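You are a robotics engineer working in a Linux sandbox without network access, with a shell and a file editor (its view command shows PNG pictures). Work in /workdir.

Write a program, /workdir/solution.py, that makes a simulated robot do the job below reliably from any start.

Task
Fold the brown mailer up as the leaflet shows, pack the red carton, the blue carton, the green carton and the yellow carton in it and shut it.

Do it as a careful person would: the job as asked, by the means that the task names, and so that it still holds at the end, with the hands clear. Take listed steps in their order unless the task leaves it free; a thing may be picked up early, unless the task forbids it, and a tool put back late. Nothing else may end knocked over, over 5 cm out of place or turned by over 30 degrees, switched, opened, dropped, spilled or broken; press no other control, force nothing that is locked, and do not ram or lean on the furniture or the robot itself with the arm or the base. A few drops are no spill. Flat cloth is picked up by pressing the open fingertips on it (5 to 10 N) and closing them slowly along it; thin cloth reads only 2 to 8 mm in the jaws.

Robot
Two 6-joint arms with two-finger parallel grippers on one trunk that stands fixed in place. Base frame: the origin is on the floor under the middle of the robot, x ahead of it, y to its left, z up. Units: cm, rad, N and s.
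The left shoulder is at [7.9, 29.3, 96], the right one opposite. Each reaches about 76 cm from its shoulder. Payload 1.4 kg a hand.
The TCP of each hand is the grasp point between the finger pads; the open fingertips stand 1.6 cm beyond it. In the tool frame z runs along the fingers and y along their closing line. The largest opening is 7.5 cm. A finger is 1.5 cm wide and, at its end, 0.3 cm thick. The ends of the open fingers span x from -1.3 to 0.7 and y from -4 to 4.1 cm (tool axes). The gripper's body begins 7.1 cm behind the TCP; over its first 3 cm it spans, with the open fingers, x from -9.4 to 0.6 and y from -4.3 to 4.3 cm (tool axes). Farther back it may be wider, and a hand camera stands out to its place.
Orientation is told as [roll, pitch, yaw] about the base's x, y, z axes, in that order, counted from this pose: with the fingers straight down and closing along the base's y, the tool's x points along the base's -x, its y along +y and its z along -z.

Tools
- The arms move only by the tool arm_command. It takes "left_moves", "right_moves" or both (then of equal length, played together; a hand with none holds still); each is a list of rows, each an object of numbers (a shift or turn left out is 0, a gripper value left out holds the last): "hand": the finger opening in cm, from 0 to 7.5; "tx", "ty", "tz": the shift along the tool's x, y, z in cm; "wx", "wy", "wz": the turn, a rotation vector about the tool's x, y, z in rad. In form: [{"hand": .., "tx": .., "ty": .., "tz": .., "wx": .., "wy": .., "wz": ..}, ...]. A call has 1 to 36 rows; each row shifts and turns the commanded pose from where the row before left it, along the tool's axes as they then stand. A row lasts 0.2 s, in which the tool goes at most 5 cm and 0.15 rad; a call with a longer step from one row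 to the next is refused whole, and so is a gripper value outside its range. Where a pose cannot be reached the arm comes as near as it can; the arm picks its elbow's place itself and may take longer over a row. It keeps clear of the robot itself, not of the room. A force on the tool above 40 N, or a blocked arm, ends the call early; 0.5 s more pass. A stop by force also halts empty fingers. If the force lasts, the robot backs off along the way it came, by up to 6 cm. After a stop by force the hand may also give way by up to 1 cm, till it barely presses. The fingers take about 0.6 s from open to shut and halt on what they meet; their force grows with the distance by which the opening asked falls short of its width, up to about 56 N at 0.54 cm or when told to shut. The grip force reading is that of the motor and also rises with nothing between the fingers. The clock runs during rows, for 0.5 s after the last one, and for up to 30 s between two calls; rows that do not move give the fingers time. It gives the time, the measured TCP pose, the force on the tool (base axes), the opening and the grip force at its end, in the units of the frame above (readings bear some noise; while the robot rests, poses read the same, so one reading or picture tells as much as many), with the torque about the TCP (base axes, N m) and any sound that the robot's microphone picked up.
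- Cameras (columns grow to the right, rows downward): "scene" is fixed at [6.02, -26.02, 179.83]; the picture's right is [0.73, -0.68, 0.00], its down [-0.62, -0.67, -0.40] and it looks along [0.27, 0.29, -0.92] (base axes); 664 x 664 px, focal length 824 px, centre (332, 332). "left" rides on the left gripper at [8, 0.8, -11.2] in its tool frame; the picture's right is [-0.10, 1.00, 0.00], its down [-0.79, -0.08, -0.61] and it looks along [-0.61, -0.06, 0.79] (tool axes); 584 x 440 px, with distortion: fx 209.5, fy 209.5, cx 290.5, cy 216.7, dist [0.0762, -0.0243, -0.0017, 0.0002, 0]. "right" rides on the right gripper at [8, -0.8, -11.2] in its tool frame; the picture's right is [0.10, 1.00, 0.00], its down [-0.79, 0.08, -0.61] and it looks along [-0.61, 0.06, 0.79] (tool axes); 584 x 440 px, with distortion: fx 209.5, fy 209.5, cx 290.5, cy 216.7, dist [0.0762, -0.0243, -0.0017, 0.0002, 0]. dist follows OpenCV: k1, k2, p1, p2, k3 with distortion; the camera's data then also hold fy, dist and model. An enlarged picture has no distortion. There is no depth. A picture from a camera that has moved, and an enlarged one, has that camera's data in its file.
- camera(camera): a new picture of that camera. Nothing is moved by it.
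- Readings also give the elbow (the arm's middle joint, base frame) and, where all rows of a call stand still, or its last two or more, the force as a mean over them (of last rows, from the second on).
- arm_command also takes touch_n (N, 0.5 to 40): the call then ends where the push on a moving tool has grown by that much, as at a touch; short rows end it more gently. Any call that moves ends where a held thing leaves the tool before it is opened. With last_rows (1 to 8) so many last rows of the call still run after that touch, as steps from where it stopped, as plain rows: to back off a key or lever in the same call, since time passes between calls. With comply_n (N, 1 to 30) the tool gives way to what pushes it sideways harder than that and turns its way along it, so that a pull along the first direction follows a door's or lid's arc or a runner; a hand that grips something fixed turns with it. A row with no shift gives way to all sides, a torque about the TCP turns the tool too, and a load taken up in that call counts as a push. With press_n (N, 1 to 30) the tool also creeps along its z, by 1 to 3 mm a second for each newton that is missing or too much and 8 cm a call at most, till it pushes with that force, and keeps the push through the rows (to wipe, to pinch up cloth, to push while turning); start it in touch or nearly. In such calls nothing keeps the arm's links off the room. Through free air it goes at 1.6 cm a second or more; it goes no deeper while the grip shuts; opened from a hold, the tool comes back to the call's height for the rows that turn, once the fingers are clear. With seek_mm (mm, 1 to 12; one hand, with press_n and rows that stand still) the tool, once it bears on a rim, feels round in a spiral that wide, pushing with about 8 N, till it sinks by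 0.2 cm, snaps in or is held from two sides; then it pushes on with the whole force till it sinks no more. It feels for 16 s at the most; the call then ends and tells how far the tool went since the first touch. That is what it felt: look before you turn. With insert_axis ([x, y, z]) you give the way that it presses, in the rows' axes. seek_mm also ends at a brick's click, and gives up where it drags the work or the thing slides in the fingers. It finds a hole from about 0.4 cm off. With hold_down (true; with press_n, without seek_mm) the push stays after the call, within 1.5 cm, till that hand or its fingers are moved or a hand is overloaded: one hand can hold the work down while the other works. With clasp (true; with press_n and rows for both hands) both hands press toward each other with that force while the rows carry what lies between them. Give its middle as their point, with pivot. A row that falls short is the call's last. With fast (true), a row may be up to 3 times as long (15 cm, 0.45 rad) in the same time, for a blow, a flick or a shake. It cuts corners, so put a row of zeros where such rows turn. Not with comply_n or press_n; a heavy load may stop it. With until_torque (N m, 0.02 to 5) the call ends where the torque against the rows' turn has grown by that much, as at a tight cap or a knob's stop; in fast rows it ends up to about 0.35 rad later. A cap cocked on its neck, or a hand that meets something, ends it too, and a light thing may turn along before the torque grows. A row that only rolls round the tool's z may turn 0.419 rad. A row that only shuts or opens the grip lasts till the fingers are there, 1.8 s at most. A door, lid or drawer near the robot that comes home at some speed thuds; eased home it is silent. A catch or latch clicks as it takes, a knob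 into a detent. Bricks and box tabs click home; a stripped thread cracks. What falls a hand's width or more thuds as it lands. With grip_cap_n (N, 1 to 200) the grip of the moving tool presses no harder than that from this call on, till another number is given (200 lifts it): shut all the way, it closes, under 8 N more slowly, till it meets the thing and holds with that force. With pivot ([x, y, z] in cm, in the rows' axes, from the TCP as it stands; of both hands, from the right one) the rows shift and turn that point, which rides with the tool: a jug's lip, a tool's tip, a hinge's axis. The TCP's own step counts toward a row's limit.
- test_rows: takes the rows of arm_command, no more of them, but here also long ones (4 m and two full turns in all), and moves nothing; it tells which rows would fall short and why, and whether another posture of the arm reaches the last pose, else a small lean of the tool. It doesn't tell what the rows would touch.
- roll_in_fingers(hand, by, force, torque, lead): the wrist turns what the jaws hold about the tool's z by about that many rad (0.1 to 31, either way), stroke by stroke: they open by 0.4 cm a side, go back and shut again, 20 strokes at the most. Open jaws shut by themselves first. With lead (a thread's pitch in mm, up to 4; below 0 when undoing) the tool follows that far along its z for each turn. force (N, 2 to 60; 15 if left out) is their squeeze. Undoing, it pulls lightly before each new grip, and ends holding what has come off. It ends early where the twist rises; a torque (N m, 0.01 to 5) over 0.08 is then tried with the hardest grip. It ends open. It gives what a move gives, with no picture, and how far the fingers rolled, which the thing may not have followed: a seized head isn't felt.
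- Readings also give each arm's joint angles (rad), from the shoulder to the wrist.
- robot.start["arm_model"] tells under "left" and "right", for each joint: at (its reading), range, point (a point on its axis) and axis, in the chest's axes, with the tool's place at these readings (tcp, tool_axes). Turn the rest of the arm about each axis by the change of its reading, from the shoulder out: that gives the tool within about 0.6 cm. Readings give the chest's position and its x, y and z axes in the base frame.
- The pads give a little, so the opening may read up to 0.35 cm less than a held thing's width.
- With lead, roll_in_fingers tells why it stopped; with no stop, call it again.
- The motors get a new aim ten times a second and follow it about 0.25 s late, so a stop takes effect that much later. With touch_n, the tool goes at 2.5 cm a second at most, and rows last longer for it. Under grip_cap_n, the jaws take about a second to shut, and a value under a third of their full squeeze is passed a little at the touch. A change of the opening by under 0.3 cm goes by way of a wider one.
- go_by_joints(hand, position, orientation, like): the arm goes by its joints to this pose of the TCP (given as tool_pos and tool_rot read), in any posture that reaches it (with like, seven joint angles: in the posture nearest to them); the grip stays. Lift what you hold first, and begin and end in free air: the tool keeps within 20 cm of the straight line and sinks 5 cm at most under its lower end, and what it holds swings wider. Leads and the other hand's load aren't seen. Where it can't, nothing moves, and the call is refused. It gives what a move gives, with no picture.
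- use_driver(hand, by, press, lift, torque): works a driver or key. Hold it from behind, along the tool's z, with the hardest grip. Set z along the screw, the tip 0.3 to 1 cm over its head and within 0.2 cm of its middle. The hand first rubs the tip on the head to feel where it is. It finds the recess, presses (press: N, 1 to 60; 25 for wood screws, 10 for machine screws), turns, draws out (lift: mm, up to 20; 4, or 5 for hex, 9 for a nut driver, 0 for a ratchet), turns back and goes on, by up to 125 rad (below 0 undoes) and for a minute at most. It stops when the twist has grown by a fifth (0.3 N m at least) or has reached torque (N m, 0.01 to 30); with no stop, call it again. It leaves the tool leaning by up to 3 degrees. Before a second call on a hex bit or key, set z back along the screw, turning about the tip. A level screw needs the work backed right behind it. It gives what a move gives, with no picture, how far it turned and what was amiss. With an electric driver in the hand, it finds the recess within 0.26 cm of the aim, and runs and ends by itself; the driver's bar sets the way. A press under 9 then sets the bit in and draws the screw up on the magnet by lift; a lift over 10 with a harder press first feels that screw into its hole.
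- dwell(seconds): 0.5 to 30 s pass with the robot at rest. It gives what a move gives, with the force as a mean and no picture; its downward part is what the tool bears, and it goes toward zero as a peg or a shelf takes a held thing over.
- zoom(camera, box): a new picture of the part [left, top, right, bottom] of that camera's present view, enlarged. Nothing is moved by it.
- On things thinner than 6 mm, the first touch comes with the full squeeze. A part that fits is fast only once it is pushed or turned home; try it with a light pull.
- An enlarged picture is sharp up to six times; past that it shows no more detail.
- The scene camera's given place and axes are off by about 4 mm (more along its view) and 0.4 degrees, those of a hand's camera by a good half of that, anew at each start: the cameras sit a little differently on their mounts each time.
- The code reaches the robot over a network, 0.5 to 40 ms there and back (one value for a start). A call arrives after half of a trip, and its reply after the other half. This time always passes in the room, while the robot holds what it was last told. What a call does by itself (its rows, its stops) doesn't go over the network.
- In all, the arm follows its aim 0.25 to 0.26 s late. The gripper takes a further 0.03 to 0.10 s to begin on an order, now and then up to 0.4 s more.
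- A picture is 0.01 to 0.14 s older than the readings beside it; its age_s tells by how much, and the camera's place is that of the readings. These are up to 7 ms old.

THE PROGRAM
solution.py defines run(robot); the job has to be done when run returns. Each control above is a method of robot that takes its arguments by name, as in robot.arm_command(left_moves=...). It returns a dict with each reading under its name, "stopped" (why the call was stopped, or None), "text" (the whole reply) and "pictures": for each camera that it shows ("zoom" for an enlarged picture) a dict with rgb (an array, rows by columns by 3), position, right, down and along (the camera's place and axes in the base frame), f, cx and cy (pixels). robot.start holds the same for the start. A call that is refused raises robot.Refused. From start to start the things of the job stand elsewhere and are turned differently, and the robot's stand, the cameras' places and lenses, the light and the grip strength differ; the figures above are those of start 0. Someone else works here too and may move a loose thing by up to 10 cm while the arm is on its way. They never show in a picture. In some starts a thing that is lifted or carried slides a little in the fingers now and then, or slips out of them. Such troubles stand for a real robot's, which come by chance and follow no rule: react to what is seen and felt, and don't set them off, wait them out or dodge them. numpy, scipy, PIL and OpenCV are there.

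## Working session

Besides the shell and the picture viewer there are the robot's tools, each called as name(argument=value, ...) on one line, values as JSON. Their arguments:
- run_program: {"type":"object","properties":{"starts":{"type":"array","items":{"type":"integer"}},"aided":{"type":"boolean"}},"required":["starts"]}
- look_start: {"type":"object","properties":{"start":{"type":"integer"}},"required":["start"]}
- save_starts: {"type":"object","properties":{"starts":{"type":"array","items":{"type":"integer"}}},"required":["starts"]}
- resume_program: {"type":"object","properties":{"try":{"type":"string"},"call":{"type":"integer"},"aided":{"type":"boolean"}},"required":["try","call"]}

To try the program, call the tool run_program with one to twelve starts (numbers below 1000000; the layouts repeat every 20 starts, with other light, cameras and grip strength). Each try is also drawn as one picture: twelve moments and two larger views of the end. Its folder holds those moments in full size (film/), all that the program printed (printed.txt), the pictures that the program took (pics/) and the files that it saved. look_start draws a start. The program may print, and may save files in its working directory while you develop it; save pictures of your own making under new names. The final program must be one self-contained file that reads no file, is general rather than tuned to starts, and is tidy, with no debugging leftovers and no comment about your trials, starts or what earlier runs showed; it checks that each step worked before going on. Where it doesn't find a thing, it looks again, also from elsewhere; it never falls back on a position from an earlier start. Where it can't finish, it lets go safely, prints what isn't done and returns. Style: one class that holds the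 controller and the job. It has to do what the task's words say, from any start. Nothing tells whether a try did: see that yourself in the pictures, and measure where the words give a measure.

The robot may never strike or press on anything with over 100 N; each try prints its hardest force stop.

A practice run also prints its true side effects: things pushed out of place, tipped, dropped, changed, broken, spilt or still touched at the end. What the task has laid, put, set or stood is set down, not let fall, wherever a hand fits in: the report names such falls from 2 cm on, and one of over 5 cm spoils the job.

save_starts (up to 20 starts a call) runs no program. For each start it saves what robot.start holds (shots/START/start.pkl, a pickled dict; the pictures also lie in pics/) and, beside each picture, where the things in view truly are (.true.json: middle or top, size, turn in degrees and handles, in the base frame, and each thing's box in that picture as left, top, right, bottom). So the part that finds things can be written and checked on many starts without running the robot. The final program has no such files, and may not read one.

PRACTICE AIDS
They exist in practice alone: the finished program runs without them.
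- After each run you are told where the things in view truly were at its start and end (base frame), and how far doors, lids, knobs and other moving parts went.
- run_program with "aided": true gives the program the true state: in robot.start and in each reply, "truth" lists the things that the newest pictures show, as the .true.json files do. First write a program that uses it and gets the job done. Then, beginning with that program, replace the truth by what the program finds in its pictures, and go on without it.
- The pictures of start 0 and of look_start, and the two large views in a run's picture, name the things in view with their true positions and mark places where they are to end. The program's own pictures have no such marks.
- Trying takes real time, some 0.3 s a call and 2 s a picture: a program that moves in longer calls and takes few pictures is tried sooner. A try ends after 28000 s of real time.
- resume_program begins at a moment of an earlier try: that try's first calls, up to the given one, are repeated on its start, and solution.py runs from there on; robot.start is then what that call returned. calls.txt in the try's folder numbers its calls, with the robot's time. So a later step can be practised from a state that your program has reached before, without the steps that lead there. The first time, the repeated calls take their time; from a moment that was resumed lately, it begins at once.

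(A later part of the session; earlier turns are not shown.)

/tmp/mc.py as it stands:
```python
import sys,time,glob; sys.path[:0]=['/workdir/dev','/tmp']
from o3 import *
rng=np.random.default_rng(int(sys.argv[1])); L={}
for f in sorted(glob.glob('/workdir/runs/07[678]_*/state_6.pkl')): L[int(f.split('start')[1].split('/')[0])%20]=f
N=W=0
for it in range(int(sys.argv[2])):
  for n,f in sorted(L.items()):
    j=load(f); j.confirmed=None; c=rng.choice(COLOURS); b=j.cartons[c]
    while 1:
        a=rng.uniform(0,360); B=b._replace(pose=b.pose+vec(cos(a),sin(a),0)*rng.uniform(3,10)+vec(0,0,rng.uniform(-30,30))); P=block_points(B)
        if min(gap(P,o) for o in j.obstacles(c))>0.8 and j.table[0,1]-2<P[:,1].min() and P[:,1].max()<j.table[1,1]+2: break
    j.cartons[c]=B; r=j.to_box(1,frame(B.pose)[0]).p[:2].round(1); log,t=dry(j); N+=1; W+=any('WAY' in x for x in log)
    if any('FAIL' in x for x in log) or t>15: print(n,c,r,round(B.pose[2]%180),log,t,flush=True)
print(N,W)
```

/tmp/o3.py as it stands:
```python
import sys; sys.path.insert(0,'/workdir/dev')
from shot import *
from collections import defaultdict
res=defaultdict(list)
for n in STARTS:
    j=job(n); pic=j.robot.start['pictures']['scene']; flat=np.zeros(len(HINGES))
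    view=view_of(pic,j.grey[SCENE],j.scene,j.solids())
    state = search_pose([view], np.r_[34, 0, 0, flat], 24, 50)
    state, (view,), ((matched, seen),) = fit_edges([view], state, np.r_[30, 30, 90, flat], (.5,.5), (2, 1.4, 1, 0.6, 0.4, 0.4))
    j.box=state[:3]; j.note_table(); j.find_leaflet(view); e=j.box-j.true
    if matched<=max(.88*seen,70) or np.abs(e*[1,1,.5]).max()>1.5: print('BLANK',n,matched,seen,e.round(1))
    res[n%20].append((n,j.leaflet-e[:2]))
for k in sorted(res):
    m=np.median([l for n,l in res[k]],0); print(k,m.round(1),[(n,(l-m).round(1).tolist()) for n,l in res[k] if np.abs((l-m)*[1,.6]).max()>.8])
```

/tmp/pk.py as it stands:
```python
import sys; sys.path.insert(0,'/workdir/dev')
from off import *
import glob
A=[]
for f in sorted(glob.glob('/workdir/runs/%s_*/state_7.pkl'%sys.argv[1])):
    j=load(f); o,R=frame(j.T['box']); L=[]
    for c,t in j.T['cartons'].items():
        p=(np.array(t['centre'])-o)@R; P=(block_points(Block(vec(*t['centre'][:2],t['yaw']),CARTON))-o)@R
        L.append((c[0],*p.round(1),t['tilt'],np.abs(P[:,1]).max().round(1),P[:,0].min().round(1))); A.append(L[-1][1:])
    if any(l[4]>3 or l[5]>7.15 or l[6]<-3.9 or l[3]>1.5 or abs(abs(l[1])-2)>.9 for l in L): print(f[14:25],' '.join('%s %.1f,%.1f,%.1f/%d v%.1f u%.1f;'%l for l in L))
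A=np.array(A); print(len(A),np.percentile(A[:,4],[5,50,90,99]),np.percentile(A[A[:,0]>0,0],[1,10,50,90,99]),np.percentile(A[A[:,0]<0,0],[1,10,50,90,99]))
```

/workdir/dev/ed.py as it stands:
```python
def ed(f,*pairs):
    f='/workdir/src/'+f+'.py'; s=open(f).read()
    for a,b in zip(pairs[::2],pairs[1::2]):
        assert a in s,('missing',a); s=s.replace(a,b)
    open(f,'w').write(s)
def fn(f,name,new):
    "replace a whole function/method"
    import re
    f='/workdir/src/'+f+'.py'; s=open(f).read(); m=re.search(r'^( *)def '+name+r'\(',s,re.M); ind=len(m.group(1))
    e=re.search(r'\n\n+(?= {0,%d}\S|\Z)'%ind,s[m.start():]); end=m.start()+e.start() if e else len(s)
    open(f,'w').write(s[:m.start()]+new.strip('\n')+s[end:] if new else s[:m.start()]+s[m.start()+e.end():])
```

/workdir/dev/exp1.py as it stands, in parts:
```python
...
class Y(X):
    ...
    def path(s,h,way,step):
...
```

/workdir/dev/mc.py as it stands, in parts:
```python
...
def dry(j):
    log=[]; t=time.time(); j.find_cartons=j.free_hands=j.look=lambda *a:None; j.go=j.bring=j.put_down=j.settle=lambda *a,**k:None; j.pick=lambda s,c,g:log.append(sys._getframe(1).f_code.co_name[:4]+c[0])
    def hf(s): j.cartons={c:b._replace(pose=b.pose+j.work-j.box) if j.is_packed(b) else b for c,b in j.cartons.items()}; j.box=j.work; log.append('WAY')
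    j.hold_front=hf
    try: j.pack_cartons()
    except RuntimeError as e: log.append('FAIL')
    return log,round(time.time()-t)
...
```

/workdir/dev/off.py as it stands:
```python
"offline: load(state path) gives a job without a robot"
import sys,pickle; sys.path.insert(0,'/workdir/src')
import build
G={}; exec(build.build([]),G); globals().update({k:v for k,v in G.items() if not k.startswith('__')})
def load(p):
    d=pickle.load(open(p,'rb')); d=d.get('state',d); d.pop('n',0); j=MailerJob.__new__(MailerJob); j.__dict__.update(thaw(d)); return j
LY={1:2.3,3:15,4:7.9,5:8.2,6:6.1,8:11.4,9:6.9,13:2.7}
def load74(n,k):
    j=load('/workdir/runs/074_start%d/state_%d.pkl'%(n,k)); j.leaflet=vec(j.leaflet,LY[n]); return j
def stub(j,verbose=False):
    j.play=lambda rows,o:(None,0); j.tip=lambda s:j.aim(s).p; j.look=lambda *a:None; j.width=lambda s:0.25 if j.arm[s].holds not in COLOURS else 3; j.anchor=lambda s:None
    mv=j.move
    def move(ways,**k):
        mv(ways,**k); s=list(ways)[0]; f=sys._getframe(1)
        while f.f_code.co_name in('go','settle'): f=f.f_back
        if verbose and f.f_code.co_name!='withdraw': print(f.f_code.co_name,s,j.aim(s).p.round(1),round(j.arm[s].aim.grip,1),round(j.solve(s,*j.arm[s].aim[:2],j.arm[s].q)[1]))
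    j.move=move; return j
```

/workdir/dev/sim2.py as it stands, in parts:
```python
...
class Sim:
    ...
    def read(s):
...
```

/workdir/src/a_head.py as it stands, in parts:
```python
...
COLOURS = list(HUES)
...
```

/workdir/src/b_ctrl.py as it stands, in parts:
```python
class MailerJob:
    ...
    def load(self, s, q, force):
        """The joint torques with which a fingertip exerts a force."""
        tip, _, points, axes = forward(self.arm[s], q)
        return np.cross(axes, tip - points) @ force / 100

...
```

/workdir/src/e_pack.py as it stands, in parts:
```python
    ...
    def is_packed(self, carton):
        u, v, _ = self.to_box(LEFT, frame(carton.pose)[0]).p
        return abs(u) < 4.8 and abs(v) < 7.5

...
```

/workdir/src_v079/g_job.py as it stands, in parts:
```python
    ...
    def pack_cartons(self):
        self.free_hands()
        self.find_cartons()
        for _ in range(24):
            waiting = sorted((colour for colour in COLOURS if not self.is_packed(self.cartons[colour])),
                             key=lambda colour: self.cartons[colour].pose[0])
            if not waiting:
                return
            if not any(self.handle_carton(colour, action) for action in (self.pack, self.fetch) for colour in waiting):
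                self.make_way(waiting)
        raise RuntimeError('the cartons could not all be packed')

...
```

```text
truly, at the end (base frame, cm): brown mailer middle [38.0, 1.5, 74.1], turned -88.0 degrees; red carton middle [36.3, 5.3, 75.3], turned -90.0 degrees; brown mailer inside top [38.4, 1.5, 74.3], turned -88.0 degrees; blue carton middle [41.3, -1.8, 75.3], turned 93.0 degrees; yellow carton middle [36.7, -1.7, 75.3], turned 92.0 degrees; brown mailer right wall top middle [38.2, -7.0, 79.7], turned to 80.9 degrees (shut 90.0, open 0.0); brown mailer left wall top middle [37.7, 10.0, 79.7], turned to 80.7 degrees (shut 90.0, open 0.0); brown mailer right outer wall middle [38.2, -7.4, 76.9], turned to 89.6 degrees (shut 90.0, open 0.0); brown mailer right front ear middle [35.1, -7.1, 76.9], turned to 89.4 degrees (shut 90.0, open 0.0); brown mailer right inner wall middle [38.2, -6.7, 77.1], turned to 98.2 degrees (shut 90.0, open 0.0); brown mailer left outer wall middle [37.7, 10.3, 76.9], turned to 89.6 degrees (shut 90.0, open 0.0); brown mailer right lid wing middle [38.3, -6.1, 77.4], turned to 93.0 degrees (shut 90.0, open 0.0); brown mailer right back ear middle [41.1, -6.9, 76.7], turned to 89.5 degrees (shut 90.0, open 0.0); brown mailer left inner wall middle [37.7, 9.6, 77.1], turned to 98.4 degrees (shut 90.0, open 0.0); brown mailer left back ear middle [40.5, 10.1, 76.7], turned to 89.5 degrees (shut 90.0, open 0.0); brown mailer left front ear middle [34.6, 9.9, 76.9], turned to 89.4 degrees (shut 90.0, open 0.0)
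truly, parts that move: brown mailer right wall top turns from 90 (shut) to 0 (open) degrees: -0 at the start, -1 to 98.4 on the way, 80.9 at the end; brown mailer right outer wall turns from 90 (shut) to 0 (open) degrees: -0 at the start, -0.2 to 90.5 on the way, 89.6 at the end; brown mailer right inner wall turns from 90 (shut) to 0 (open) degrees: -0 at the start, -0 to 111.3 on the way, 98.2 at the end; brown mailer right front ear turns from 90 (shut) to 0 (open) degrees: -0 at the start, -37.3 to 147.3 on the way, 89.4 at the end; brown mailer right back ear turns from 90 (shut) to 0 (open) degrees: 0 at the start, -49.7 to 145.5 on the way, 89.5 at the end; brown mailer front wall turns from 90 (shut) to 0 (open) degrees: 0 at the start, 0 to 150.7 on the way, 85.6 at the end; brown mailer back wall turns from 90 (shut) to 0 (open) degrees: -0 at the start, -0.1 to 154 on the way, 91.4 at the end; brown mailer right lid wing turns from 90 (shut) to 0 (open) degrees: 0 at the start, 0 to 163.3 on the way, 93 at the end

start 80: the program ran to its end; ended at 1050 s after 718 calls; force stops 0; side effects: none; picture: runs/085_start80/film.png
truly, at the start (base frame, cm): brown mailer middle [23.4, 1.6, 74.1], turned -111.0 degrees; red carton middle [45.8, 15.9, 75.0], turned -175.0 degrees; brown mailer inside top [23.8, 1.4, 74.3], turned -111.0 degrees; blue carton middle [39.7, -17.5, 75.0], turned -94.0 degrees; green carton middle [49.7, 22.9, 75.0], turned 155.0 degrees; yellow carton middle [50.1, -17.6, 75.0], turned -53.0 degrees; brown mailer left wall top middle [28.7, 15.3, 74.1], turned to -0.0 degrees (shut 90.0, open 0.0); brown mailer left outer wall middle [27.6, 12.4, 74.1], turned to -0.0 degrees (shut 90.0, open 0.0);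 brown mailer left inner wall middle [29.8, 18.1, 74.1], turned to -0.0 degrees (shut 90.0, open 0.0); brown mailer left back ear middle [34.5, 8.8, 74.1], turned to 0.0 degrees (shut 90.0, open 0.0); brown mailer left front ear middle [20.1, 14.4, 74.1], turned to -0.0 degrees (shut 90.0, open 0.0); brown mailer left lid wing middle [41.6, 4.9, 74.1], turned to 0.0 degrees (shut 90.0, open 0.0); brown mailer back wall middle [30.8, -1.3, 74.1], turned to -0.0 degrees (shut 90.0, open 0.0); brown mailer front wall middle [16.1, 4.4, 74.1], turned to 0.0 degrees (shut 90.0, open 0.0); brown mailer lid middle [38.0, -4.1, 74.1], turned to -0.0 degrees (shut 90.0, open 0.0); mailer leaflet middle [62.2, 2.5, 88.5], turned -90.0 degrees
truly, at the end (base frame, cm): brown mailer middle [33.1, -0.4, 74.1], turned -88.0 degrees; brown mailer inside top [33.5, -0.4, 74.3], turned -88.0 degrees; blue carton middle [31.7, -3.9, 75.3], turned 94.0 degrees; yellow carton middle [36.5, -3.9, 75.3], turned -87.0 degrees; brown mailer right wall top middle [33.4, -8.9, 79.7], turned to 81.1 degrees (shut 90.0, open 0.0); brown mailer left wall top middle [32.7, 8.1, 79.7], turned to 81.2 degrees (shut 90.0, open 0.0); brown mailer right outer wall middle [33.5, -9.2, 76.9], turned to 89.5 degrees (shut 90.0, open 0.0); brown mailer left outer wall middle [32.7, 8.5, 76.9], turned to 89.5 degrees (shut 90.0, open 0.0); brown mailer right front ear middle [30.3, -9.0, 76.9], turned to 89.4 degrees (shut 90.0, open 0.0); brown mailer right inner wall middle [33.4, -8.5, 77.1], turned to 98.1 degrees (shut 90.0, open 0.0); brown mailer right lid wing middle [33.5, -8.0, 77.4], turned to 92.7 degrees (shut 90.0, open 0.0); brown mailer left back ear middle [35.5, 8.2, 76.7], turned to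 89.5 degrees (shut 90.0, open 0.0); brown mailer left inner wall middle [32.7, 7.7, 77.1], turned to 98.0 degrees (shut 90.0, open 0.0); brown mailer right back ear middle [36.3, -8.8, 76.7], turned to 89.5 degrees (shut 90.0, open 0.0); brown mailer left front ear middle [29.6, 8.0, 76.9], turned to 89.4 degrees (shut 90.0, open 0.0); brown mailer left lid wing middle [32.8, 7.2, 77.4], turned to 94.4 degrees (shut 90.0, open 0.0)
truly, parts that move: brown mailer left wall top turns from 90 (shut) to 0 (open) degrees: -0 at the start, -0.9 to 98.3 on the way, 81.2 at the end; brown mailer left outer wall turns from 90 (shut) to 0 (open) degrees: -0 at the start, -0.2 to 90.5 on the way, 89.5 at the end; brown mailer left inner wall turns from 90 (shut) to 0 (open) degrees: -0 at the start, -0 to 110.7 on the way, 98 at the end; brown mailer left back ear turns from 90 (shut) to 0 (open) degrees: 0 at the start, -36.2 to 144.4 on the way, 89.5 at the end; brown mailer left front ear turns from 90 (shut) to 0 (open) degrees: -0 at the start, -28.3 to 147.9 on the way, 89.4 at the end; brown mailer left lid wing turns from 90 (shut) to 0 (open) degrees: 0 at the start, -1.5 to 164.5 on the way, 94.4 at the end; brown mailer back wall turns from 90 (shut) to 0 (open) degrees: -0 at the start, -0.1 to 149.7 on the way, 91.4 at the end; brown mailer front wall turns from 90 (shut) to 0 (open) degrees: 0 at the start, 0 to 148.6 on the way, 86 at the end

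start 91: the program ran to its end; ended at 912 s after 633 calls; force stops 0; side effects: none; picture: runs/085_start91/film.png
truly, at the start (base frame, cm): brown mailer middle [43.8, 0.8, 74.1], turned -76.0 degrees; red carton middle [52.0, 22.7, 75.0], turned -72.0 degrees; brown mailer inside top [44.1, 0.9, 74.3], turned -76.0 degrees; blue carton middle [36.7, -21.5, 75.0], turned -22.0 degrees; green carton middle [61.3, 21.0, 75.0], turned -130.0 degrees; yellow carton middle [59.0, -12.7, 75.0], turned -166.0 degrees; brown mailer right front ear middle [38.8, -11.5, 74.1], turned to -0.0 degrees (shut 90.0, open 0.0); brown mailer right wall top middle [47.3, -13.5, 74.1], turned to -0.0 degrees (shut 90.0, open 0.0); brown mailer right inner wall middle [48.0, -16.4, 74.1], turned to -0.0 degrees (shut 90.0, open 0.0); brown mailer right outer wall middle [46.5, -10.5, 74.1], turned to -0.0 degrees (shut 90.0, open 0.0); brown mailer front wall middle [36.1, -1.1, 74.1], turned to 0.0 degrees (shut 90.0, open 0.0); brown mailer right back ear middle [53.9, -7.7, 74.1], turned to 0.0 degrees (shut 90.0, open 0.0); brown mailer back wall middle [51.4, 2.7, 74.1], turned to -0.0 degrees (shut 90.0, open 0.0); brown mailer left front ear middle [33.6, 9.3, 74.1], turned to -0.0 degrees (shut 90.0, open 0.0); brown mailer right lid wing middle [61.3, -4.8, 74.1], turned to 0.0 degrees (shut 90.0, open 0.0); brown mailer left outer wall middle [41.0, 12.1, 74.1], turned to -0.0 degrees (shut 90.0, open 0.0)
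truly, at the end (base frame, cm): brown mailer middle [39.2, 4.4, 74.1], turned -88.0 degrees; red carton middle [42.2, 8.1, 75.3], turned -86.0 degrees; brown mailer inside top [39.6, 4.4, 74.3], turned -88.0 degrees; blue carton middle [42.6, 1.3, 75.3], turned 92.0 degrees; green carton middle [37.4, 7.7, 75.3], turned 99.0 degrees; yellow carton middle [37.9, 0.7, 75.3], turned -87.0 degrees; brown mailer right wall top middle [39.6, -4.2, 79.7], turned to 81.0 degrees (shut 90.0, open 0.0); brown mailer left wall top middle [38.9, 12.9, 79.7], turned to 81.1 degrees (shut 90.0, open 0.0); brown mailer right outer wall middle [39.6, -4.5, 76.9], turned to 89.6 degrees (shut 90.0, open 0.0); brown mailer left outer wall middle [38.9, 13.2, 76.9], turned to 89.5 degrees (shut 90.0, open 0.0); brown mailer right front ear middle [36.5, -4.3, 76.9], turned to 89.4 degrees (shut 90.0, open 0.0); brown mailer right inner wall middle [39.5, -3.8, 77.1], turned to 98.2 degrees (shut 90.0, open 0.0); brown mailer left back ear middle [41.7, 13.0, 76.7], turned to 89.5 degrees (shut 90.0, open 0.0); brown mailer left inner wall middle [38.9, 12.5, 77.1], turned to 98.0 degrees (shut 90.0, open 0.0); brown mailer right lid wing middle [39.6, -3.3, 77.4], turned to 91.1 degrees (shut 90.0, open 0.0); brown mailer right back ear middle [42.4, -4.0, 76.7], turned to 89.5 degrees (shut 90.0, open 0.0)
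truly, parts that move: brown mailer right front ear turns from 90 (shut) to 0 (open) degrees: -0 at the start, -66 to 142.6 on the way, 89.4 at the end; brown mailer right wall top turns from 90 (shut) to 0 (open) degrees: -0 at the start, -1 to 98.8 on the way, 81 at the end; brown mailer right inner wall turns from 90 (shut) to 0 (open) degrees: -0 at the start, -0 to 111.1 on the way, 98.2 at the end; brown mailer right outer wall turns from 90 (shut) to 0 (open) degrees: -0 at the start, -0.1 to 90.5 on the way, 89.6 at the end; brown mailer front wall turns from 90 (shut) to 0 (open) degrees: 0 at the start, 0 to 159.1 on the way, 86.6 at the end; brown mailer right back ear turns from 90 (shut) to 0 (open) degrees: 0 at the start, -43.5 to 144.4 on the way, 89.5 at the end; brown mailer back wall turns from 90 (shut) to 0 (open) degrees: -0 at the start, -0 to 151.9 on the way, 91.4 at the end; brown mailer left front ear turns from 90 (shut) to 0 (open) degrees: -0 at the start, -66 to 142.5 on the way, 89.4 at the end

start 99: the program ran to its end; ended at 938 s after 639 calls; force stops 0; side effects: none; picture: runs/085_start99/film.png
truly, at the start (base frame, cm): brown mailer middle [29.7, -9.1, 74.1], turned -85.0 degrees; red carton middle [41.4, 10.7, 75.0], turned 49.0 degrees; brown mailer inside top [30.1, -9.0, 74.3], turned -85.0 degrees; blue carton middle [55.4, -19.9, 75.0], turned 113.0 degrees; green carton middle [52.7, 12.2, 75.0], turned -22.0 degrees; yellow carton middle [45.1, -26.6, 75.0], turned -92.0 degrees; brown mailer right back ear middle [38.5, -19.0, 74.1], turned to 0.0 degrees (shut 90.0, open 0.0); brown mailer right wall top middle [31.1, -23.7, 74.1], turned to -0.0 degrees (shut 90.0, open 0.0); brown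 mailer right outer wall middle [30.8, -20.6, 74.1], turned to -0.0 degrees (shut 90.0, open 0.0); brown mailer right inner wall middle [31.4, -26.7, 74.1], turned to -0.0 degrees (shut 90.0, open 0.0); brown mailer right lid wing middle [46.3, -17.2, 74.1], turned to 0.0 degrees (shut 90.0, open 0.0); brown mailer back wall middle [37.6, -8.3, 74.1], turned to -0.0 degrees (shut 90.0, open 0.0); brown mailer right front ear middle [23.0, -20.5, 74.1], turned to -0.0 degrees (shut 90.0, open 0.0); brown mailer lid middle [45.3, -7.6, 74.1], turned to -0.0 degrees (shut 90.0, open 0.0); brown mailer front wall middle [21.9, -9.8, 74.1], turned to 0.0 degrees (shut 90.0, open 0.0); brown mailer tuck flap middle [52.7, -6.9, 74.1], turned to -0.0 degrees (shut 90.0, open 0.0)
truly, at the end (base frame, cm): brown mailer middle [37.4, -2.2, 74.1], turned -90.0 degrees; red carton middle [36.0, 1.1, 75.3], turned -92.0 degrees; brown mailer inside top [37.8, -2.2, 74.3], turned -90.0 degrees; blue carton middle [35.5, -5.8, 75.3], turned 90.0 degrees; yellow carton middle [40.4, -5.9, 75.3], turned -87.0 degrees; brown mailer left wall top middle [37.4, 6.3, 79.7], turned to 81.2 degrees (shut 90.0, open 0.0); brown mailer right wall top middle [37.5, -10.7, 79.7], turned to 80.8 degrees (shut 90.0, open 0.0); brown mailer left outer wall middle [37.4, 6.7, 76.9], turned to 89.5 degrees (shut 90.0, open 0.0); brown mailer right outer wall middle [37.5, -11.0, 76.9], turned to 89.6 degrees (shut 90.0, open 0.0); brown mailer left inner wall middle [37.4, 5.9, 77.1], turned to 98.0 degrees (shut 90.0, open 0.0); brown mailer left front ear middle [34.3, 6.3, 76.9], turned to 89.4 degrees (shut 90.0, open 0.0); brown mailer left back ear middle [40.2, 6.3, 76.7], turned to 89.5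 degrees (shut 90.0, open 0.0); brown mailer right inner wall middle [37.5, -10.3, 77.1], turned to 98.3 degrees (shut 90.0, open 0.0); brown mailer right front ear middle [34.4, -10.7, 76.9], turned to 89.4 degrees (shut 90.0, open 0.0); brown mailer left lid wing middle [37.4, 5.4, 77.4], turned to 93.5 degrees (shut 90.0, open 0.0); brown mailer right back ear middle [40.3, -10.7, 76.7], turned to 89.5 degrees (shut 90.0, open 0.0)
truly, parts that move: brown mailer right back ear turns from 90 (shut) to 0 (open) degrees: 0 at the start, -19.1 to 139.8 on the way, 89.5 at the end; brown mailer right wall top turns from 90 (shut) to 0 (open) degrees: -0 at the start, -0 to 98.4 on the way, 80.8 at the end; brown mailer right outer wall turns from 90 (shut) to 0 (open) degrees: -0 at the start, -0 to 90.5 on the way, 89.6 at the end; brown mailer right inner wall turns from 90 (shut) to 0 (open) degrees: -0 at the start, -0 to 110.2 on the way, 98.3 at the end; brown mailer right lid wing turns from 90 (shut) to 0 (open) degrees: 0 at the start, 0 to 162.9 on the way, 93.4 at the end; brown mailer back wall turns from 90 (shut) to 0 (open) degrees: -0 at the start, -0 to 154.8 on the way, 91.4 at the end; brown mailer right front ear turns from 90 (shut) to 0 (open) degrees: -0 at the start, -35.9 to 148.6 on the way, 89.4 at the end; brown mailer lid turns from 90 (shut) to 0 (open) degrees: -0 at the start, -5.1 to 91.3 on the way, 91.3 at the end

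start 138: the program ran to its end; ended at 903 s after 595 calls; force stops 0; side effects: none; picture: runs/085_start138/film.png
truly, at the start (base frame, cm): brown mailer middle [33.4, -9.3, 74.1], turned -99.0 degrees; red carton middle [45.1, 9.4, 75.0], turned -80.0 degrees; brown mailer inside top [33.8, -9.4, 74.3], turned -99.0 degrees; blue carton middle [41.1, -29.3, 75.0], turned 29.0 degrees; green carton middle [53.5, 6.1, 75.0], turned 137.0 degrees; yellow carton middle [51.9, -29.0, 75.0], turned -134.0 degrees; brown mailer right inner wall middle [30.7, -26.8, 74.1], turned to -0.0 degrees (shut 90.0, open 0.0); brown mailer right wall top middle [31.1, -23.8, 74.1], turned to -0.0 degrees (shut 90.0, open 0.0); brown mailer right outer wall middle [31.6, -20.8, 74.1], turned to -0.0 degrees (shut 90.0, open 0.0); brown mailer right back ear middle [39.4, -21.1, 74.1], turned to 0.0 degrees (shut 90.0, open 0.0); brown mailer right front ear middle [24.1, -18.7, 74.1], turned to -0.0 degrees (shut 90.0, open 0.0); brown mailer right lid wing middle [47.4, -21.4, 74.1], turned to 0.0 degrees (shut 90.0, open 0.0); brown mailer back wall middle [41.3, -10.6, 74.1], turned to -0.0 degrees (shut 90.0, open 0.0); brown mailer front wall middle [25.7, -8.1, 74.1], turned to 0.0 degrees (shut 90.0, open 0.0); brown mailer lid middle [48.9, -11.8, 74.1], turned to -0.0 degrees (shut 90.0, open 0.0); brown mailer tuck flap middle [56.2, -12.9, 74.1], turned to -0.0 degrees (shut 90.0, open 0.0)
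truly, at the end (base frame, cm): brown mailer middle [37.0, -7.8, 74.1], turned -89.0 degrees; red carton middle [35.6, -4.3, 75.3], turned -91.0 degrees; brown mailer inside top [37.4, -7.8, 74.3], turned -89.0 degrees; blue carton middle [40.3, -11.7, 75.3], turned 91.0 degrees; yellow carton middle [35.6, -11.5, 75.3], turned -93.0 degrees; brown mailer left wall top middle [36.8, 0.7, 79.7], turned to 80.8 degrees (shut 90.0, open 0.0); brown mailer right wall top middle [37.2, -16.3, 79.7], turned to 80.9 degrees (shut 90.0, open 0.0); brown mailer left outer wall middle [36.8, 1.0, 76.9], turned to 89.6 degrees (shut 90.0, open 0.0); brown mailer right outer wall middle [37.2, -16.7, 76.9], turned to 89.6 degrees (shut 90.0, open 0.0); brown mailer left inner wall middle [36.8, 0.3, 77.1], turned to 98.3 degrees (shut 90.0, open 0.0); brown mailer left front ear middle [33.7, 0.6, 76.9], turned to 89.4 degrees (shut 90.0, open 0.0); brown mailer left back ear middle [39.7, 0.7, 76.7], turned to 89.5 degrees (shut 90.0, open 0.0); brown mailer right front ear middle [34.1, -16.4, 76.9], turned to 89.4 degrees (shut 90.0, open 0.0); brown mailer left lid wing middle [36.9, -0.3, 77.4], turned to 94.0 degrees (shut 90.0, open 0.0); brown mailer right inner wall middle [37.2, -16.0, 77.1], turned to 98.3 degrees (shut 90.0, open 0.0); brown mailer right back ear middle [40.1, -16.3, 76.7], turned to 89.5 degrees (shut 90.0, open 0.0)
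truly, parts that move: brown mailer right inner wall turns from 90 (shut) to 0 (open) degrees: -0 at the start, -0 to 109.9 on the way, 98.3 at the end; brown mailer right wall top turns from 90 (shut) to 0 (open) degrees: -0 at the start, -0 to 98.7 on the way, 80.9 at the end; brown mailer right outer wall turns from 90 (shut) to 0 (open) degrees: -0 at the start, -0 to 90.5 on the way, 89.6 at the end; brown mailer right back ear turns from 90 (shut) to 0 (open) degrees: 0 at the start, -12.3 to 138.7 on the way, 89.5 at the end; brown mailer right front ear turns from 90 (shut) to 0 (open) degrees: -0 at the start, -33 to 143.3 on the way, 89.4 at the end; brown mailer right lid wing turns from 90 (shut) to 0 (open) degrees: 0 at the start, 0 to 160.9 on the way, 91.9 at the end; brown mailer back wall turns from 90 (shut) to 0 (open) degrees: -0 at the start, -0 to 152.7 on the way, 91.4 at the end; brown mailer front wall turns from 90 (shut) to 0 (open) degrees: 0 at the start, 0 to 149.9 on the way, 86.1 at the end

start 116: the program ran to its end; ended at 1021 s after 675 calls; force stops 0; side effects: none; picture: runs/085_start116/film.png
truly, at the start (base frame, cm): brown mailer middle [33.6, -13.1, 74.1], turned -75.0 degrees; red carton middle [60.9, -0.1, 75.0], turned -74.0 degrees; brown mailer inside top [34.0, -13.0, 74.3], turned -75.0 degrees; blue carton middle [50.7, -31.8, 75.0], turned 146.0 degrees; green carton middle [50.4, 14.0, 75.0], turned 139.0 degrees; yellow carton middle [56.0, -25.2, 75.0], turned 179.0 degrees; brown mailer right front ear middle [28.9, -25.4, 74.1], turned to -0.0 degrees (shut 90.0, open 0.0); brown mailer right inner wall middle [38.2, -30.2, 74.1], turned to -0.0 degrees (shut 90.0, open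 0.0); brown mailer right wall top middle [37.4, -27.3, 74.1], turned to -0.0 degrees (shut 90.0, open 0.0); brown mailer right outer wall middle [36.6, -24.3, 74.1], turned to -0.0 degrees (shut 90.0, open 0.0)
truly, at the end (base frame, cm): brown mailer middle [37.2, -0.1, 74.1], turned -90.0 degrees; red carton middle [35.6, 3.9, 75.3], turned -91.0 degrees; brown mailer inside top [37.6, -0.1, 74.3], turned -90.0 degrees; blue carton middle [40.2, -3.4, 75.3], turned -87.0 degrees; green carton middle [40.5, 3.7, 75.3], turned 90.0 degrees; yellow carton middle [35.6, -3.8, 75.3], turned -90.0 degrees; brown mailer right wall top middle [37.3, -8.6, 79.7], turned to 80.5 degrees (shut 90.0, open 0.0); brown mailer left wall top middle [37.2, 8.5, 79.7], turned to 80.4 degrees (shut 90.0, open 0.0); brown mailer right outer wall middle [37.3, -8.9, 76.9], turned to 89.6 degrees (shut 90.0, open 0.0); brown mailer left outer wall middle [37.2, 8.8, 76.9], turned to 89.6 degrees (shut 90.0, open 0.0); brown mailer right front ear middle [34.1, -8.6, 77.0], turned to 89.4 degrees (shut 90.0, open 0.0); brown mailer right inner wall middle [37.3, -8.2, 77.1], turned to 98.6 degrees (shut 90.0, open 0.0); brown mailer left inner wall middle [37.2, 8.1, 77.1], turned to 98.7 degrees (shut 90.0, open 0.0); brown mailer right back ear middle [40.1, -8.6, 76.7], turned to 89.5 degrees (shut 90.0, open 0.0); brown mailer left front ear middle [34.0, 8.4, 77.0], turned to 89.4 degrees (shut 90.0, open 0.0); brown mailer right lid wing middle [37.3, -7.6, 77.4], turned to 93.5 degrees (shut 90.0, open 0.0)
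truly, parts that move: brown mailer right front ear turns from 90 (shut) to 0 (open) degrees: -0 at the start, -31.4 to 146.3 on the way, 89.4 at the end; brown mailer right inner wall turns from 90 (shut) to 0 (open) degrees: -0 at the start, -0 to 111.1 on the way, 98.6 at the end; brown mailer right wall top turns from 90 (shut) to 0 (open) degrees: -0 at the start, -0 to 99.1 on the way, 80.5 at the end; brown mailer right outer wall turns from 90 (shut) to 0 (open) degrees: -0 at the start, -0 to 90.5 on the way, 89.6 at the end; brown mailer front wall turns from 90 (shut) to 0 (open) degrees: 0 at the start, 0 to 149.5 on the way, 84.8 at the end; brown mailer right back ear turns from 90 (shut) to 0 (open) degrees: 0 at the start, -18.5 to 145.2 on the way, 89.5 at the end; brown mailer right lid wing turns from 90 (shut) to 0 (open) degrees: 0 at the start, 0 to 163.3 on the way, 93.5 at the end; brown mailer back wall turns from 90 (shut) to 0 (open) degrees: -0 at the start, -0.1 to 150.5 on the way, 91.4 at the end

start 40: the program ran to its end; ended at 1036 s after 720 calls; force stops 0; side effects: none; picture: runs/085_start40/film.png
truly, at the start (base frame, cm): brown mailer middle [23.4, 1.6, 74.1], turned -111.0 degrees; red carton middle [45.8, 15.9, 75.0], turned -175.0 degrees; brown mailer inside top [23.8, 1.4, 74.3], turned -111.0 degrees; blue carton middle [39.7, -17.5, 75.0], turned -94.0 degrees; green carton middle [49.7, 22.9, 75.0], turned 155.0 degrees; yellow carton middle [50.1, -17.6, 75.0], turned -53.0 degrees; brown mailer right lid wing middle [34.6, -13.1, 74.1], turned to 0.0 degrees (shut 90.0, open 0.0); brown mailer right back ear middle [26.8, -11.2, 74.1], turned to 0.0 degrees (shut 90.0, open 0.0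); brown mailer left inner wall middle [29.8, 18.1, 74.1], turned to -0.0 degrees (shut 90.0, open 0.0); brown mailer left wall top middle [28.7, 15.3, 74.1], turned to -0.0 degrees (shut 90.0, open 0.0); brown mailer back wall middle [30.8, -1.3, 74.1], turned to -0.0 degrees (shut 90.0, open 0.0); brown mailer lid middle [38.0, -4.1, 74.1], turned to -0.0 degrees (shut 90.0, open 0.0); brown mailer left outer wall middle [27.6, 12.4, 74.1], turned to -0.0 degrees (shut 90.0, open 0.0); brown mailer left back ear middle [34.5, 8.8, 74.1], turned to 0.0 degrees (shut 90.0, open 0.0); brown mailer right outer wall middle [19.2, -9.2, 74.1], turned to -0.0 degrees (shut 90.0, open 0.0); brown mailer right wall top middle [18.1, -12.1, 74.1], turned to -0.0 degrees (shut 90.0, open 0.0)
truly, at the end (base frame, cm): brown mailer middle [33.7, 1.4, 74.1], turned -87.0 degrees; brown mailer inside top [34.1, 1.4, 74.3], turned -87.0 degrees; blue carton middle [32.3, -2.0, 75.3], turned 95.0 degrees; yellow carton middle [36.8, -1.9, 75.3], turned -83.0 degrees; brown mailer right wall top middle [34.1, -7.1, 79.7], turned to 81.0 degrees (shut 90.0, open 0.0); brown mailer left wall top middle [33.2, 9.9, 79.7], turned to 80.9 degrees (shut 90.0, open 0.0); brown mailer right outer wall middle [34.1, -7.5, 76.9], turned to 89.6 degrees (shut 90.0, open 0.0); brown mailer left outer wall middle [33.2, 10.2, 76.9], turned to 89.6 degrees (shut 90.0, open 0.0); brown mailer right front ear middle [31.0, -7.3, 76.9], turned to 89.4 degrees (shut 90.0, open 0.0); brown mailer right inner wall middle [34.0, -6.8, 77.1], turned to 98.1 degrees (shut 90.0, open 0.0); brown mailer left back ear middle [36.1, 10.0, 76.7], turned to 89.5 degrees (shut 90.0, open 0.0); brown mailer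 left inner wall middle [33.3, 9.5, 77.1], turned to 98.2 degrees (shut 90.0, open 0.0); brown mailer right lid wing middle [34.1, -6.2, 77.4], turned to 94.0 degrees (shut 90.0, open 0.0); brown mailer right back ear middle [36.9, -7.0, 76.7], turned to 89.5 degrees (shut 90.0, open 0.0); brown mailer left front ear middle [30.1, 9.7, 76.9], turned to 89.4 degrees (shut 90.0, open 0.0); brown mailer left lid wing middle [33.3, 8.9, 77.4], turned to 93.7 degrees (shut 90.0, open 0.0)
truly, parts that move: brown mailer right lid wing turns from 90 (shut) to 0 (open) degrees: 0 at the start, 0 to 164.1 on the way, 94 at the end; brown mailer right back ear turns from 90 (shut) to 0 (open) degrees: 0 at the start, -17.9 to 145.9 on the way, 89.5 at the end; brown mailer left inner wall turns from 90 (shut) to 0 (open) degrees: -0 at the start, -0 to 110.1 on the way, 98.2 at the end; brown mailer left wall top turns from 90 (shut) to 0 (open) degrees: -0 at the start, -0.9 to 98.2 on the way, 80.9 at the end; brown mailer back wall turns from 90 (shut) to 0 (open) degrees: -0 at the start, -0 to 150.5 on the way, 91.4 at the end; brown mailer lid turns from 90 (shut) to 0 (open) degrees: -0 at the start, -3.4 to 91.3 on the way, 91.3 at the end; brown mailer left outer wall turns from 90 (shut) to 0 (open) degrees: -0 at the start, -0.3 to 90.5 on the way, 89.6 at the end; brown mailer left back ear turns from 90 (shut) to 0 (open) degrees: 0 at the start, -39 to 146.7 on the way, 89.5 at the end
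```

```bash
cd /workdir; cp -r src src_v085; for d in runs/085_*; do echo "$(basename $d): $(grep -hE '^[a-zA-Z].*: |GUARD|WIDE|!!|The mailer' $d/log.txt | grep -v 'a click\|heard' | cut -c1-70 | tr '\n' '|' | sed 's/  */ /g' | cut -c1-520) $(grep -c '^[0-9]* [0-9]* lift_back' $d/log.txt) $(tail -1 $d/log.txt | grep -o 'Lid=.* T=[0-9]*')"; done; python3 /tmp/pk.py 085 | tail -1
```

```text
085_start116:  !! stopped in row 14 (left hand): the held thing left the tool; the | !! stopped in row 2 (left hand): the held thing left the tool; the c|The mailer is folded, packed and shut.| 10 Lid=91 T=88
085_start124:  WIDE look 169 6|moving the green carton: the hand does not see the green carton clearl| !! stopped in row 12 (right hand): the held thing left the tool; the|The mailer is folded, packed and shut.| 5 Lid=91 T=88
085_start138:  !! stopped in row 4 (right hand): the held thing left the tool; the |The mailer is folded, packed and shut.| 5 Lid=91 T=88
085_start143:  GUARD 105 pose| !! stopped in row 11 (left hand): the held thing left the tool; the | WIDE look 615 6|The mailer is folded, packed and shut.| 5 Lid=91 T=88
085_start144:  WIDE look 122 6| !! out of reach, approached as far as the arm can: row 2 (row 2: the| !! out of reach, approached as far as the arm can: row 1 (row 1: the| !! out of reach, approached as far as the arm can: row 1 (row 1: the|moving the blue carton: the fingers missed the blue carton|The mailer is folded, packed and shut.| 5 Lid=91 T=88
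085_start149:  WIDE look 349 6| !! stopped in row 1 (left hand): the held thing left the tool; the c| !! stopped in row 2 (left hand): the held thing left the tool; the c| WIDE look 635 6| WIDE look 644 9|The mailer is folded, packed and shut.| 5 Lid=91 T=88
085_start157:  !! stopped in row 24 (right hand): the held thing left the tool; the|moving the red carton: stopped in row 24 (right hand): the held thing |The mailer is folded, packed and shut.| 10 Lid=91 T=88
085_start40: moving the green carton: the green carton is not where it was| !! stopped in row 2 (left hand): the held thing left the tool; the c| !! stopped in row 1 (left hand): the held thing left the tool; the c|The mailer is folded, packed and shut.| 10 Lid=91 T=88
085_start52: moving the blue carton: the hand does not see the blue carton clearly| WIDE look 155 9| GUARD 210 Rbe -25>-25(-6)| !! stopped in row 12 (left hand): the held thing left the tool; the |The mailer is folded, packed and shut.| 10 Lid=91 T=88
085_start80:  GUARD 191 Lbe -25>-25(-4)| !! stopped in row 1 (left hand): the held thing left the tool; the c| !! stopped in row 1 (left hand): the held thing left the tool; the c| !! stopped in row 1 (left hand): the held thing left the tool; the c|The mailer is folded, packed and shut.| 10 Lid=91 T=88
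085_start91: moving the green carton: the hand does not see the green carton clearl|The mailer is folded, packed and shut.| 5 Lid=91 T=88
085_start99:  WIDE look 165 6| !! stopped in row 2 (right hand): the held thing left the tool; the |The mailer is folded, packed and shut.| 5 Lid=91 T=88
48 [6.2  6.6  6.83 7.16] [2.69 3.   3.3  3.4  3.4 ] [-1.68 -1.57 -1.45 -1.2  -0.56]
```

```bash
cd /workdir; grep -B7 -A7 -m1 "out of reach" runs/085_start144/log.txt | cut -c1-190; echo; grep -B8 -A7 "fingers missed the blue" runs/085_start144/log.txt | cut -c1-150; echo; grep -B6 -A12 "moving the red" runs/085_start157/log.txt | cut -c1-150; echo; for s in 52 149 124 99 144 143; do grep -A1 "WIDE" runs/085_start$s/log.txt | grep -v '^--' | tr '\n' ' ' | cut -c1-400; echo; done
```

```text
328 496 seat_tab r @-2.4,8.5,2.0 e-0.0,0.0,-0.0 F-0,1,1 w0.88  box 36.9,0.4,0.0/0 Rt=79
329 497 seat_tab r @-2.4,8.5,2.0 e0.0,-0.0,-0.0 F1,-2,12 w0.88  box 36.9,0.4,0.0/0
330 498 seat_tab r @-2.4,8.5,2.0 e0.0,-0.1,-0.0 F-2,2,12 w0.88  box 36.9,0.4,0.0/0
331 500 seat_tab r @-2.4,8.5,2.0 e0.0,-0.2,-0.0 F1,-2,13 w0.88  box 36.9,0.4,0.0/0
332 502 seat_tab r @-2.4,8.5,2.0 e0.0,0.0,-0.0 F-1,1,1 w1.39  box 36.9,0.4,0.0/0
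333 504 seat_tab r @-2.4,8.5,2.0 e0.0,0.0,-0.0 F-3,3,-1 w0.88  box 36.9,0.4,0.0/0
334 506 seat_tab r @-2.4,8.5,2.0 e-0.1,-0.1,-0.1 F1,-1,19 w0.88  box 36.9,0.4,0.0/0
  !! out of reach, approached as far as the arm can: row 2 (row 2: the arm would meet the robot's body; short by 0.4 cm and 0.017 rad)
335 507 seat_tab r @-2.4,8.5,2.0 e0.0,-0.1,-0.0 F1,-0,20 w0.88  box 36.9,0.4,0.0/0
  !! out of reach, approached as far as the arm can: row 1 (row 1: the arm would meet the robot's body; short by 1.3 cm and 0.052 rad)
336 508 seat_tab r @-2.4,8.5,2.0 e0.0,-0.2,-0.0 F-1,0,21 w0.88  box 36.9,0.4,0.0/0
  !! out of reach, approached as far as the arm can: row 1 (row 1: the arm would meet the robot's body; short by 0.5 cm and 0.017 rad)
337 508 seat_tab r @-2.4,8.5,2.0 e-0.6,0.3,-0.4 F-0,1,21 w0.88  box 36.9,0.4,0.0/0
338 510 seat_tab r @-2.4,8.5,2.0 e0.0,0.1,-0.1 F0,1,-2 w2.98  box 36.8,0.4,0.0/0 Ri=99
339 512 withdraw r @-4.6,8.2,10.0 e0.3,-0.3,0.1 F0,0,-3 w2.98  box 36.8,0.4,0.0/0

  look 503 36.7,0.2,2.0 | err -0.1,-0.1,-0.1
  see scene 0.18 yellow 0.1,-1.0,-1.3 
  cartons red 2.8,3.8/88 blue 14.2,-4.6/19 green -0.9,4.4/88 yellow 2.2,-4.5/90
507 723 approach r @14.2,4.6,6.1 e-0.1,-0.1,0.1 F-5,1,-0 w4.40  box 36.8,0.3,2.0/0
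508 724 pick r @14.2,4.6,6.1 e-0.1,-0.1,0.1 F-5,1,1 w4.40  box 36.8,0.3,2.0/0
  see right 0.01 blue 0.1,-0.0,-0.5 
510 725 pick r @14.5,4.7,1.1 e-0.3,-0.2,0.6 F-1,2,10 w4.43  box 36.8,0.3,2.0/0
511 730 pick r @14.5,4.7,1.1 e0.9,-0.7,1.1 F-4,3,12 w0.00  box 36.8,0.3,2.0/0
moving the blue carton: the fingers missed the blue carton
512 731 withdraw r @14.5,4.7,2.4 e-0.0,-0.1,-0.1 F-1,0,-1 w4.38  box 36.8,0.3,2.0/0
513 735 withdraw r @-0.8,24.0,14.0 e-0.1,0.1,-0.2 F4,1,-0 w7.52  box 36.8,0.3,2.0/0
  look 514 36.7,0.3,2.0 | err -0.1,-0.0,-0.0
  see scene 1.22 red 1.1,-6.1,7.7 
  see scene 1.13 green 0.6,-5.1,13.0 
  see scene 0.18 yellow 0.1,-1.0,-1.4 
  see scene 1.22 red 1.1,-6.1,7.7 

526 751 pick r @-0.2,16.0,0.8 e-0.3,0.2,-0.1 F-0,0,2 w5.79  box 37.1,1.0,-1.5/0
527 754 pick r @-0.2,16.0,0.8 e-0.1,0.1,-0.2 F0,-0,2 w3.11  box 37.1,1.0,-1.5/0
528 755 pick r @-0.2,16.0,3.8 e0.2,0.0,-0.1 F0,-1,-3 w3.11  box 37.1,1.0,-1.5/0
  look 529 37.0,1.0,-2.2 | err -0.1,0.0,-0.7
  !! stopped in row 24 (right hand): the held thing left the tool; the commanded pose is now the measured one
531 761 bring r @-1.6,4.5,8.1 e0.0,0.0,0.0 F2,-2,-0 w0.02  box 37.1,1.0,-1.5/0
moving the red carton: stopped in row 24 (right hand): the held thing left the tool; the commanded pose is now the measured one
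532 762 withdraw r @-1.6,5.2,13.0 e0.4,-0.1,0.1 F-0,-1,-2 w0.02  box 37.1,1.0,-1.5/0
533 766 withdraw r @0.9,24.0,14.0 e0.5,0.0,-0.1 F-3,0,-0 w7.52  box 37.1,1.0,-1.5/0
  look 536 37.0,0.9,-2.0 | err -0.1,-0.1,-0.5
  see scene 0.01 red -0.1,0.1,-0.5 
  see scene 0.70 blue 0.5,2.6,-1.3 
  see scene 0.44 green 0.6,1.3,-2.0 
  see scene 0.28 yellow 0.8,2.9,-5.0 
  see scene 0.71 blue 0.6,2.7,-1.6 
  see left 0.26 blue 0.5,-2.0,-0.3 
  cartons red -0.7,-14.4/91 blue 3.8,-5.2/93 green 2.9,5.1/88 yellow -0.6,-0.1/87
547 773 approach r @-0.7,14.4,5.8 e-0.1,-0.1,-0.0 F-2,1,1 w4.41  box 37.1,1.0,-1.5/0
548 775 pick r @-0.7,14.4,5.8 e-0.0,-0.1,-0.0 F-3,1,1 w4.41  box 37.1,1.0,-1.5/0

  WIDE look 155 9   look 155 33.7,3.5,-2.3 [B=7] [Rbe=40] | err 0.1,0.6,-0.0 tip-6 B+7? Rbe+5 

  WIDE look 349 6   look 349 36.8,0.5,-0.1 | err -0.1,0.1,-0.3 Lfe+6   WIDE look 635 6   look 635 37.7,0.8,1.5 [Lid=91] [T=89] | err -0.1,0.1,0.2   WIDE look 644 9   look 644 37.6,0.7,1.3 | err -0.1,0.0,0.1 

  WIDE look 169 6   look 169 37.0,-0.8,2.3 | err -0.5,0.1,0.5 

  WIDE look 165 6   look 165 37.0,-3.5,1.0 | err -0.5,0.2,-0.3 

  WIDE look 122 6   look 122 30.6,7.0,13.1 | err -0.1,0.1,0.1 

  WIDE look 615 6   look 615 37.3,7.8,2.2 [Lid=69] [T=96] | err -0.2,0.2,-0.3 Lid+2 T-4? 
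```

```bash
cd /workdir; python3 - <<'E'
import sys; sys.path.insert(0,'dev')
from ed import *
ed('g_job','''            waiting = sorted((colour for colour in COLOURS if not self.is_packed(self.cartons[colour])),
                             key=lambda colour: self.cartons[colour].pose[0])
''','''            waiting = [colour for colour in COLOURS if not self.is_packed(self.cartons[colour])]
''','for action in (self.pack, self.fetch) for colour in waiting','for colour in waiting for action in (self.pack, self.fetch)')
E
cat > /tmp/ord.py <<'E'
import sys; sys.path.insert(0,'/workdir/dev')
from mc import *
for f in sorted(glob.glob('/workdir/runs/%s_*/state_6.pkl'%sys.argv[1]),key=lambda f:int(f.split('start')[1].split('/')[0])%20):
    j=load(f); j.confirmed=None; j.placed={}; log,t=dry(j); o=''.join(l[-1] for l in log if l[:4]=='pack')
    if o!='rbgy' or len(log)>6: print(f[14:26],' '.join(log),t,'' if o=='rbgy' else 'ORDER')
E
export OMP_NUM_THREADS=1; python3 /tmp/ord.py '07[67]' > /tmp/a1 & python3 /tmp/ord.py '0[78][589]' > /tmp/a2; wait; cat /tmp/a1 /tmp/a2
python3 - <<'E'
import glob,re
from collections import Counter
C=Counter()
for f in sorted(glob.glob('/workdir/runs/0[78][5-9]_*/log.txt')):
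    t=open(f).read()
    for seg in re.split(r'\n-- |\n== ',t):
        if seg.startswith('locking'):
            n=len(re.findall(r' seat_tab ',seg)); C[n]+=1
            if n>9: print(f[14:26],seg[8:20],n,'click' in seg,end='; ')
print(sorted(C.items()))
E
```

```text
076_start0/s packr packg packy WAY shifb packb 3 ORDER
077_start28/ packr shifb packb shifg packg shify packy 1 
085_start80/ packr packg shify packy WAY shifb packb 3 ORDER
079_start40/ shifr packr packg shify packy WAY shifb packb 4 ORDER
079_start20/ shifr packr packg packy WAY shifb packb 3 ORDER
085_start40/ shifr packr packg packy WAY shifb packb 3 ORDER
078_start32/ packr packg shify packy WAY shifb packb 3 ORDER
079_start33/ packb shifg packg packy WAY shifr packr 4 ORDER
078_start33/ packb shifg packg packy WAY shifr packr 4 ORDER
079_start53/ packb shifg packg packy WAY shifr packr 4 ORDER
076_start0/l the right wa 17 True; 076_start10/ the left wal 97 True; 076_start12/ the left wal 10 True; 076_start16/ the left wal 15 True; 076_start17/ the right wa 16 True; 076_start19/ the right wa 17 True; 076_start2/l the right wa 16 True; 076_start2/l the left wal 10 True; 077_start24/ the right wa 10 True; 077_start31/ the left wal 11 True; 077_start35/ the right wa 15 True; 077_start37/ the right wa 33 True; 078_start22/ the right wa 16 True; 078_start26/ the right wa 10 True; 078_start29/ the right wa 16 True; 078_start30/ the right wa 17 True; 078_start33/ the right wa 22 True; 078_start34/ the left wal 21 True; 078_start38/ the right wa 16 True; 078_start38/ the left wal 17 True; 078_start39/ the right wa 13 True; 078_start39/ the left wal 19 True; 079_start20/ the right wa 15 True; 079_start33/ the left wal 18 True; 079_start43/ the left wal 16 True; 079_start44/ the right wa 24 True; 079_start44/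 the left wal 25 True; 079_start45/ the right wa 11 True; 079_start45/ the left wal 21 True; 079_start48/ the right wa 16 True; 079_start48/ the left wal 18 True; 079_start55/ the right wa 15 True; 085_start116 the right wa 17 True; 085_start116 the left wal 24 True; 085_start124 the left wal 15 True; 085_start143 the right wa 17 True; 085_start143 the left wal 11 True; 085_start144 the right wa 21 True; 085_start157 the left wal 16 True; 085_start80/ the left wal 17 True; 085_start91/ the right wa 10 True; 085_start91/ the left wal 11 True; [(5, 9), (6, 31), (7, 18), (8, 11), (9, 5), (10, 5), (11, 4), (13, 1), (15, 5), (16, 8), (17, 7), (18, 2), (19, 1), (21, 3), (22, 1), (24, 2), (25, 1), (33, 1), (97, 1)]
```

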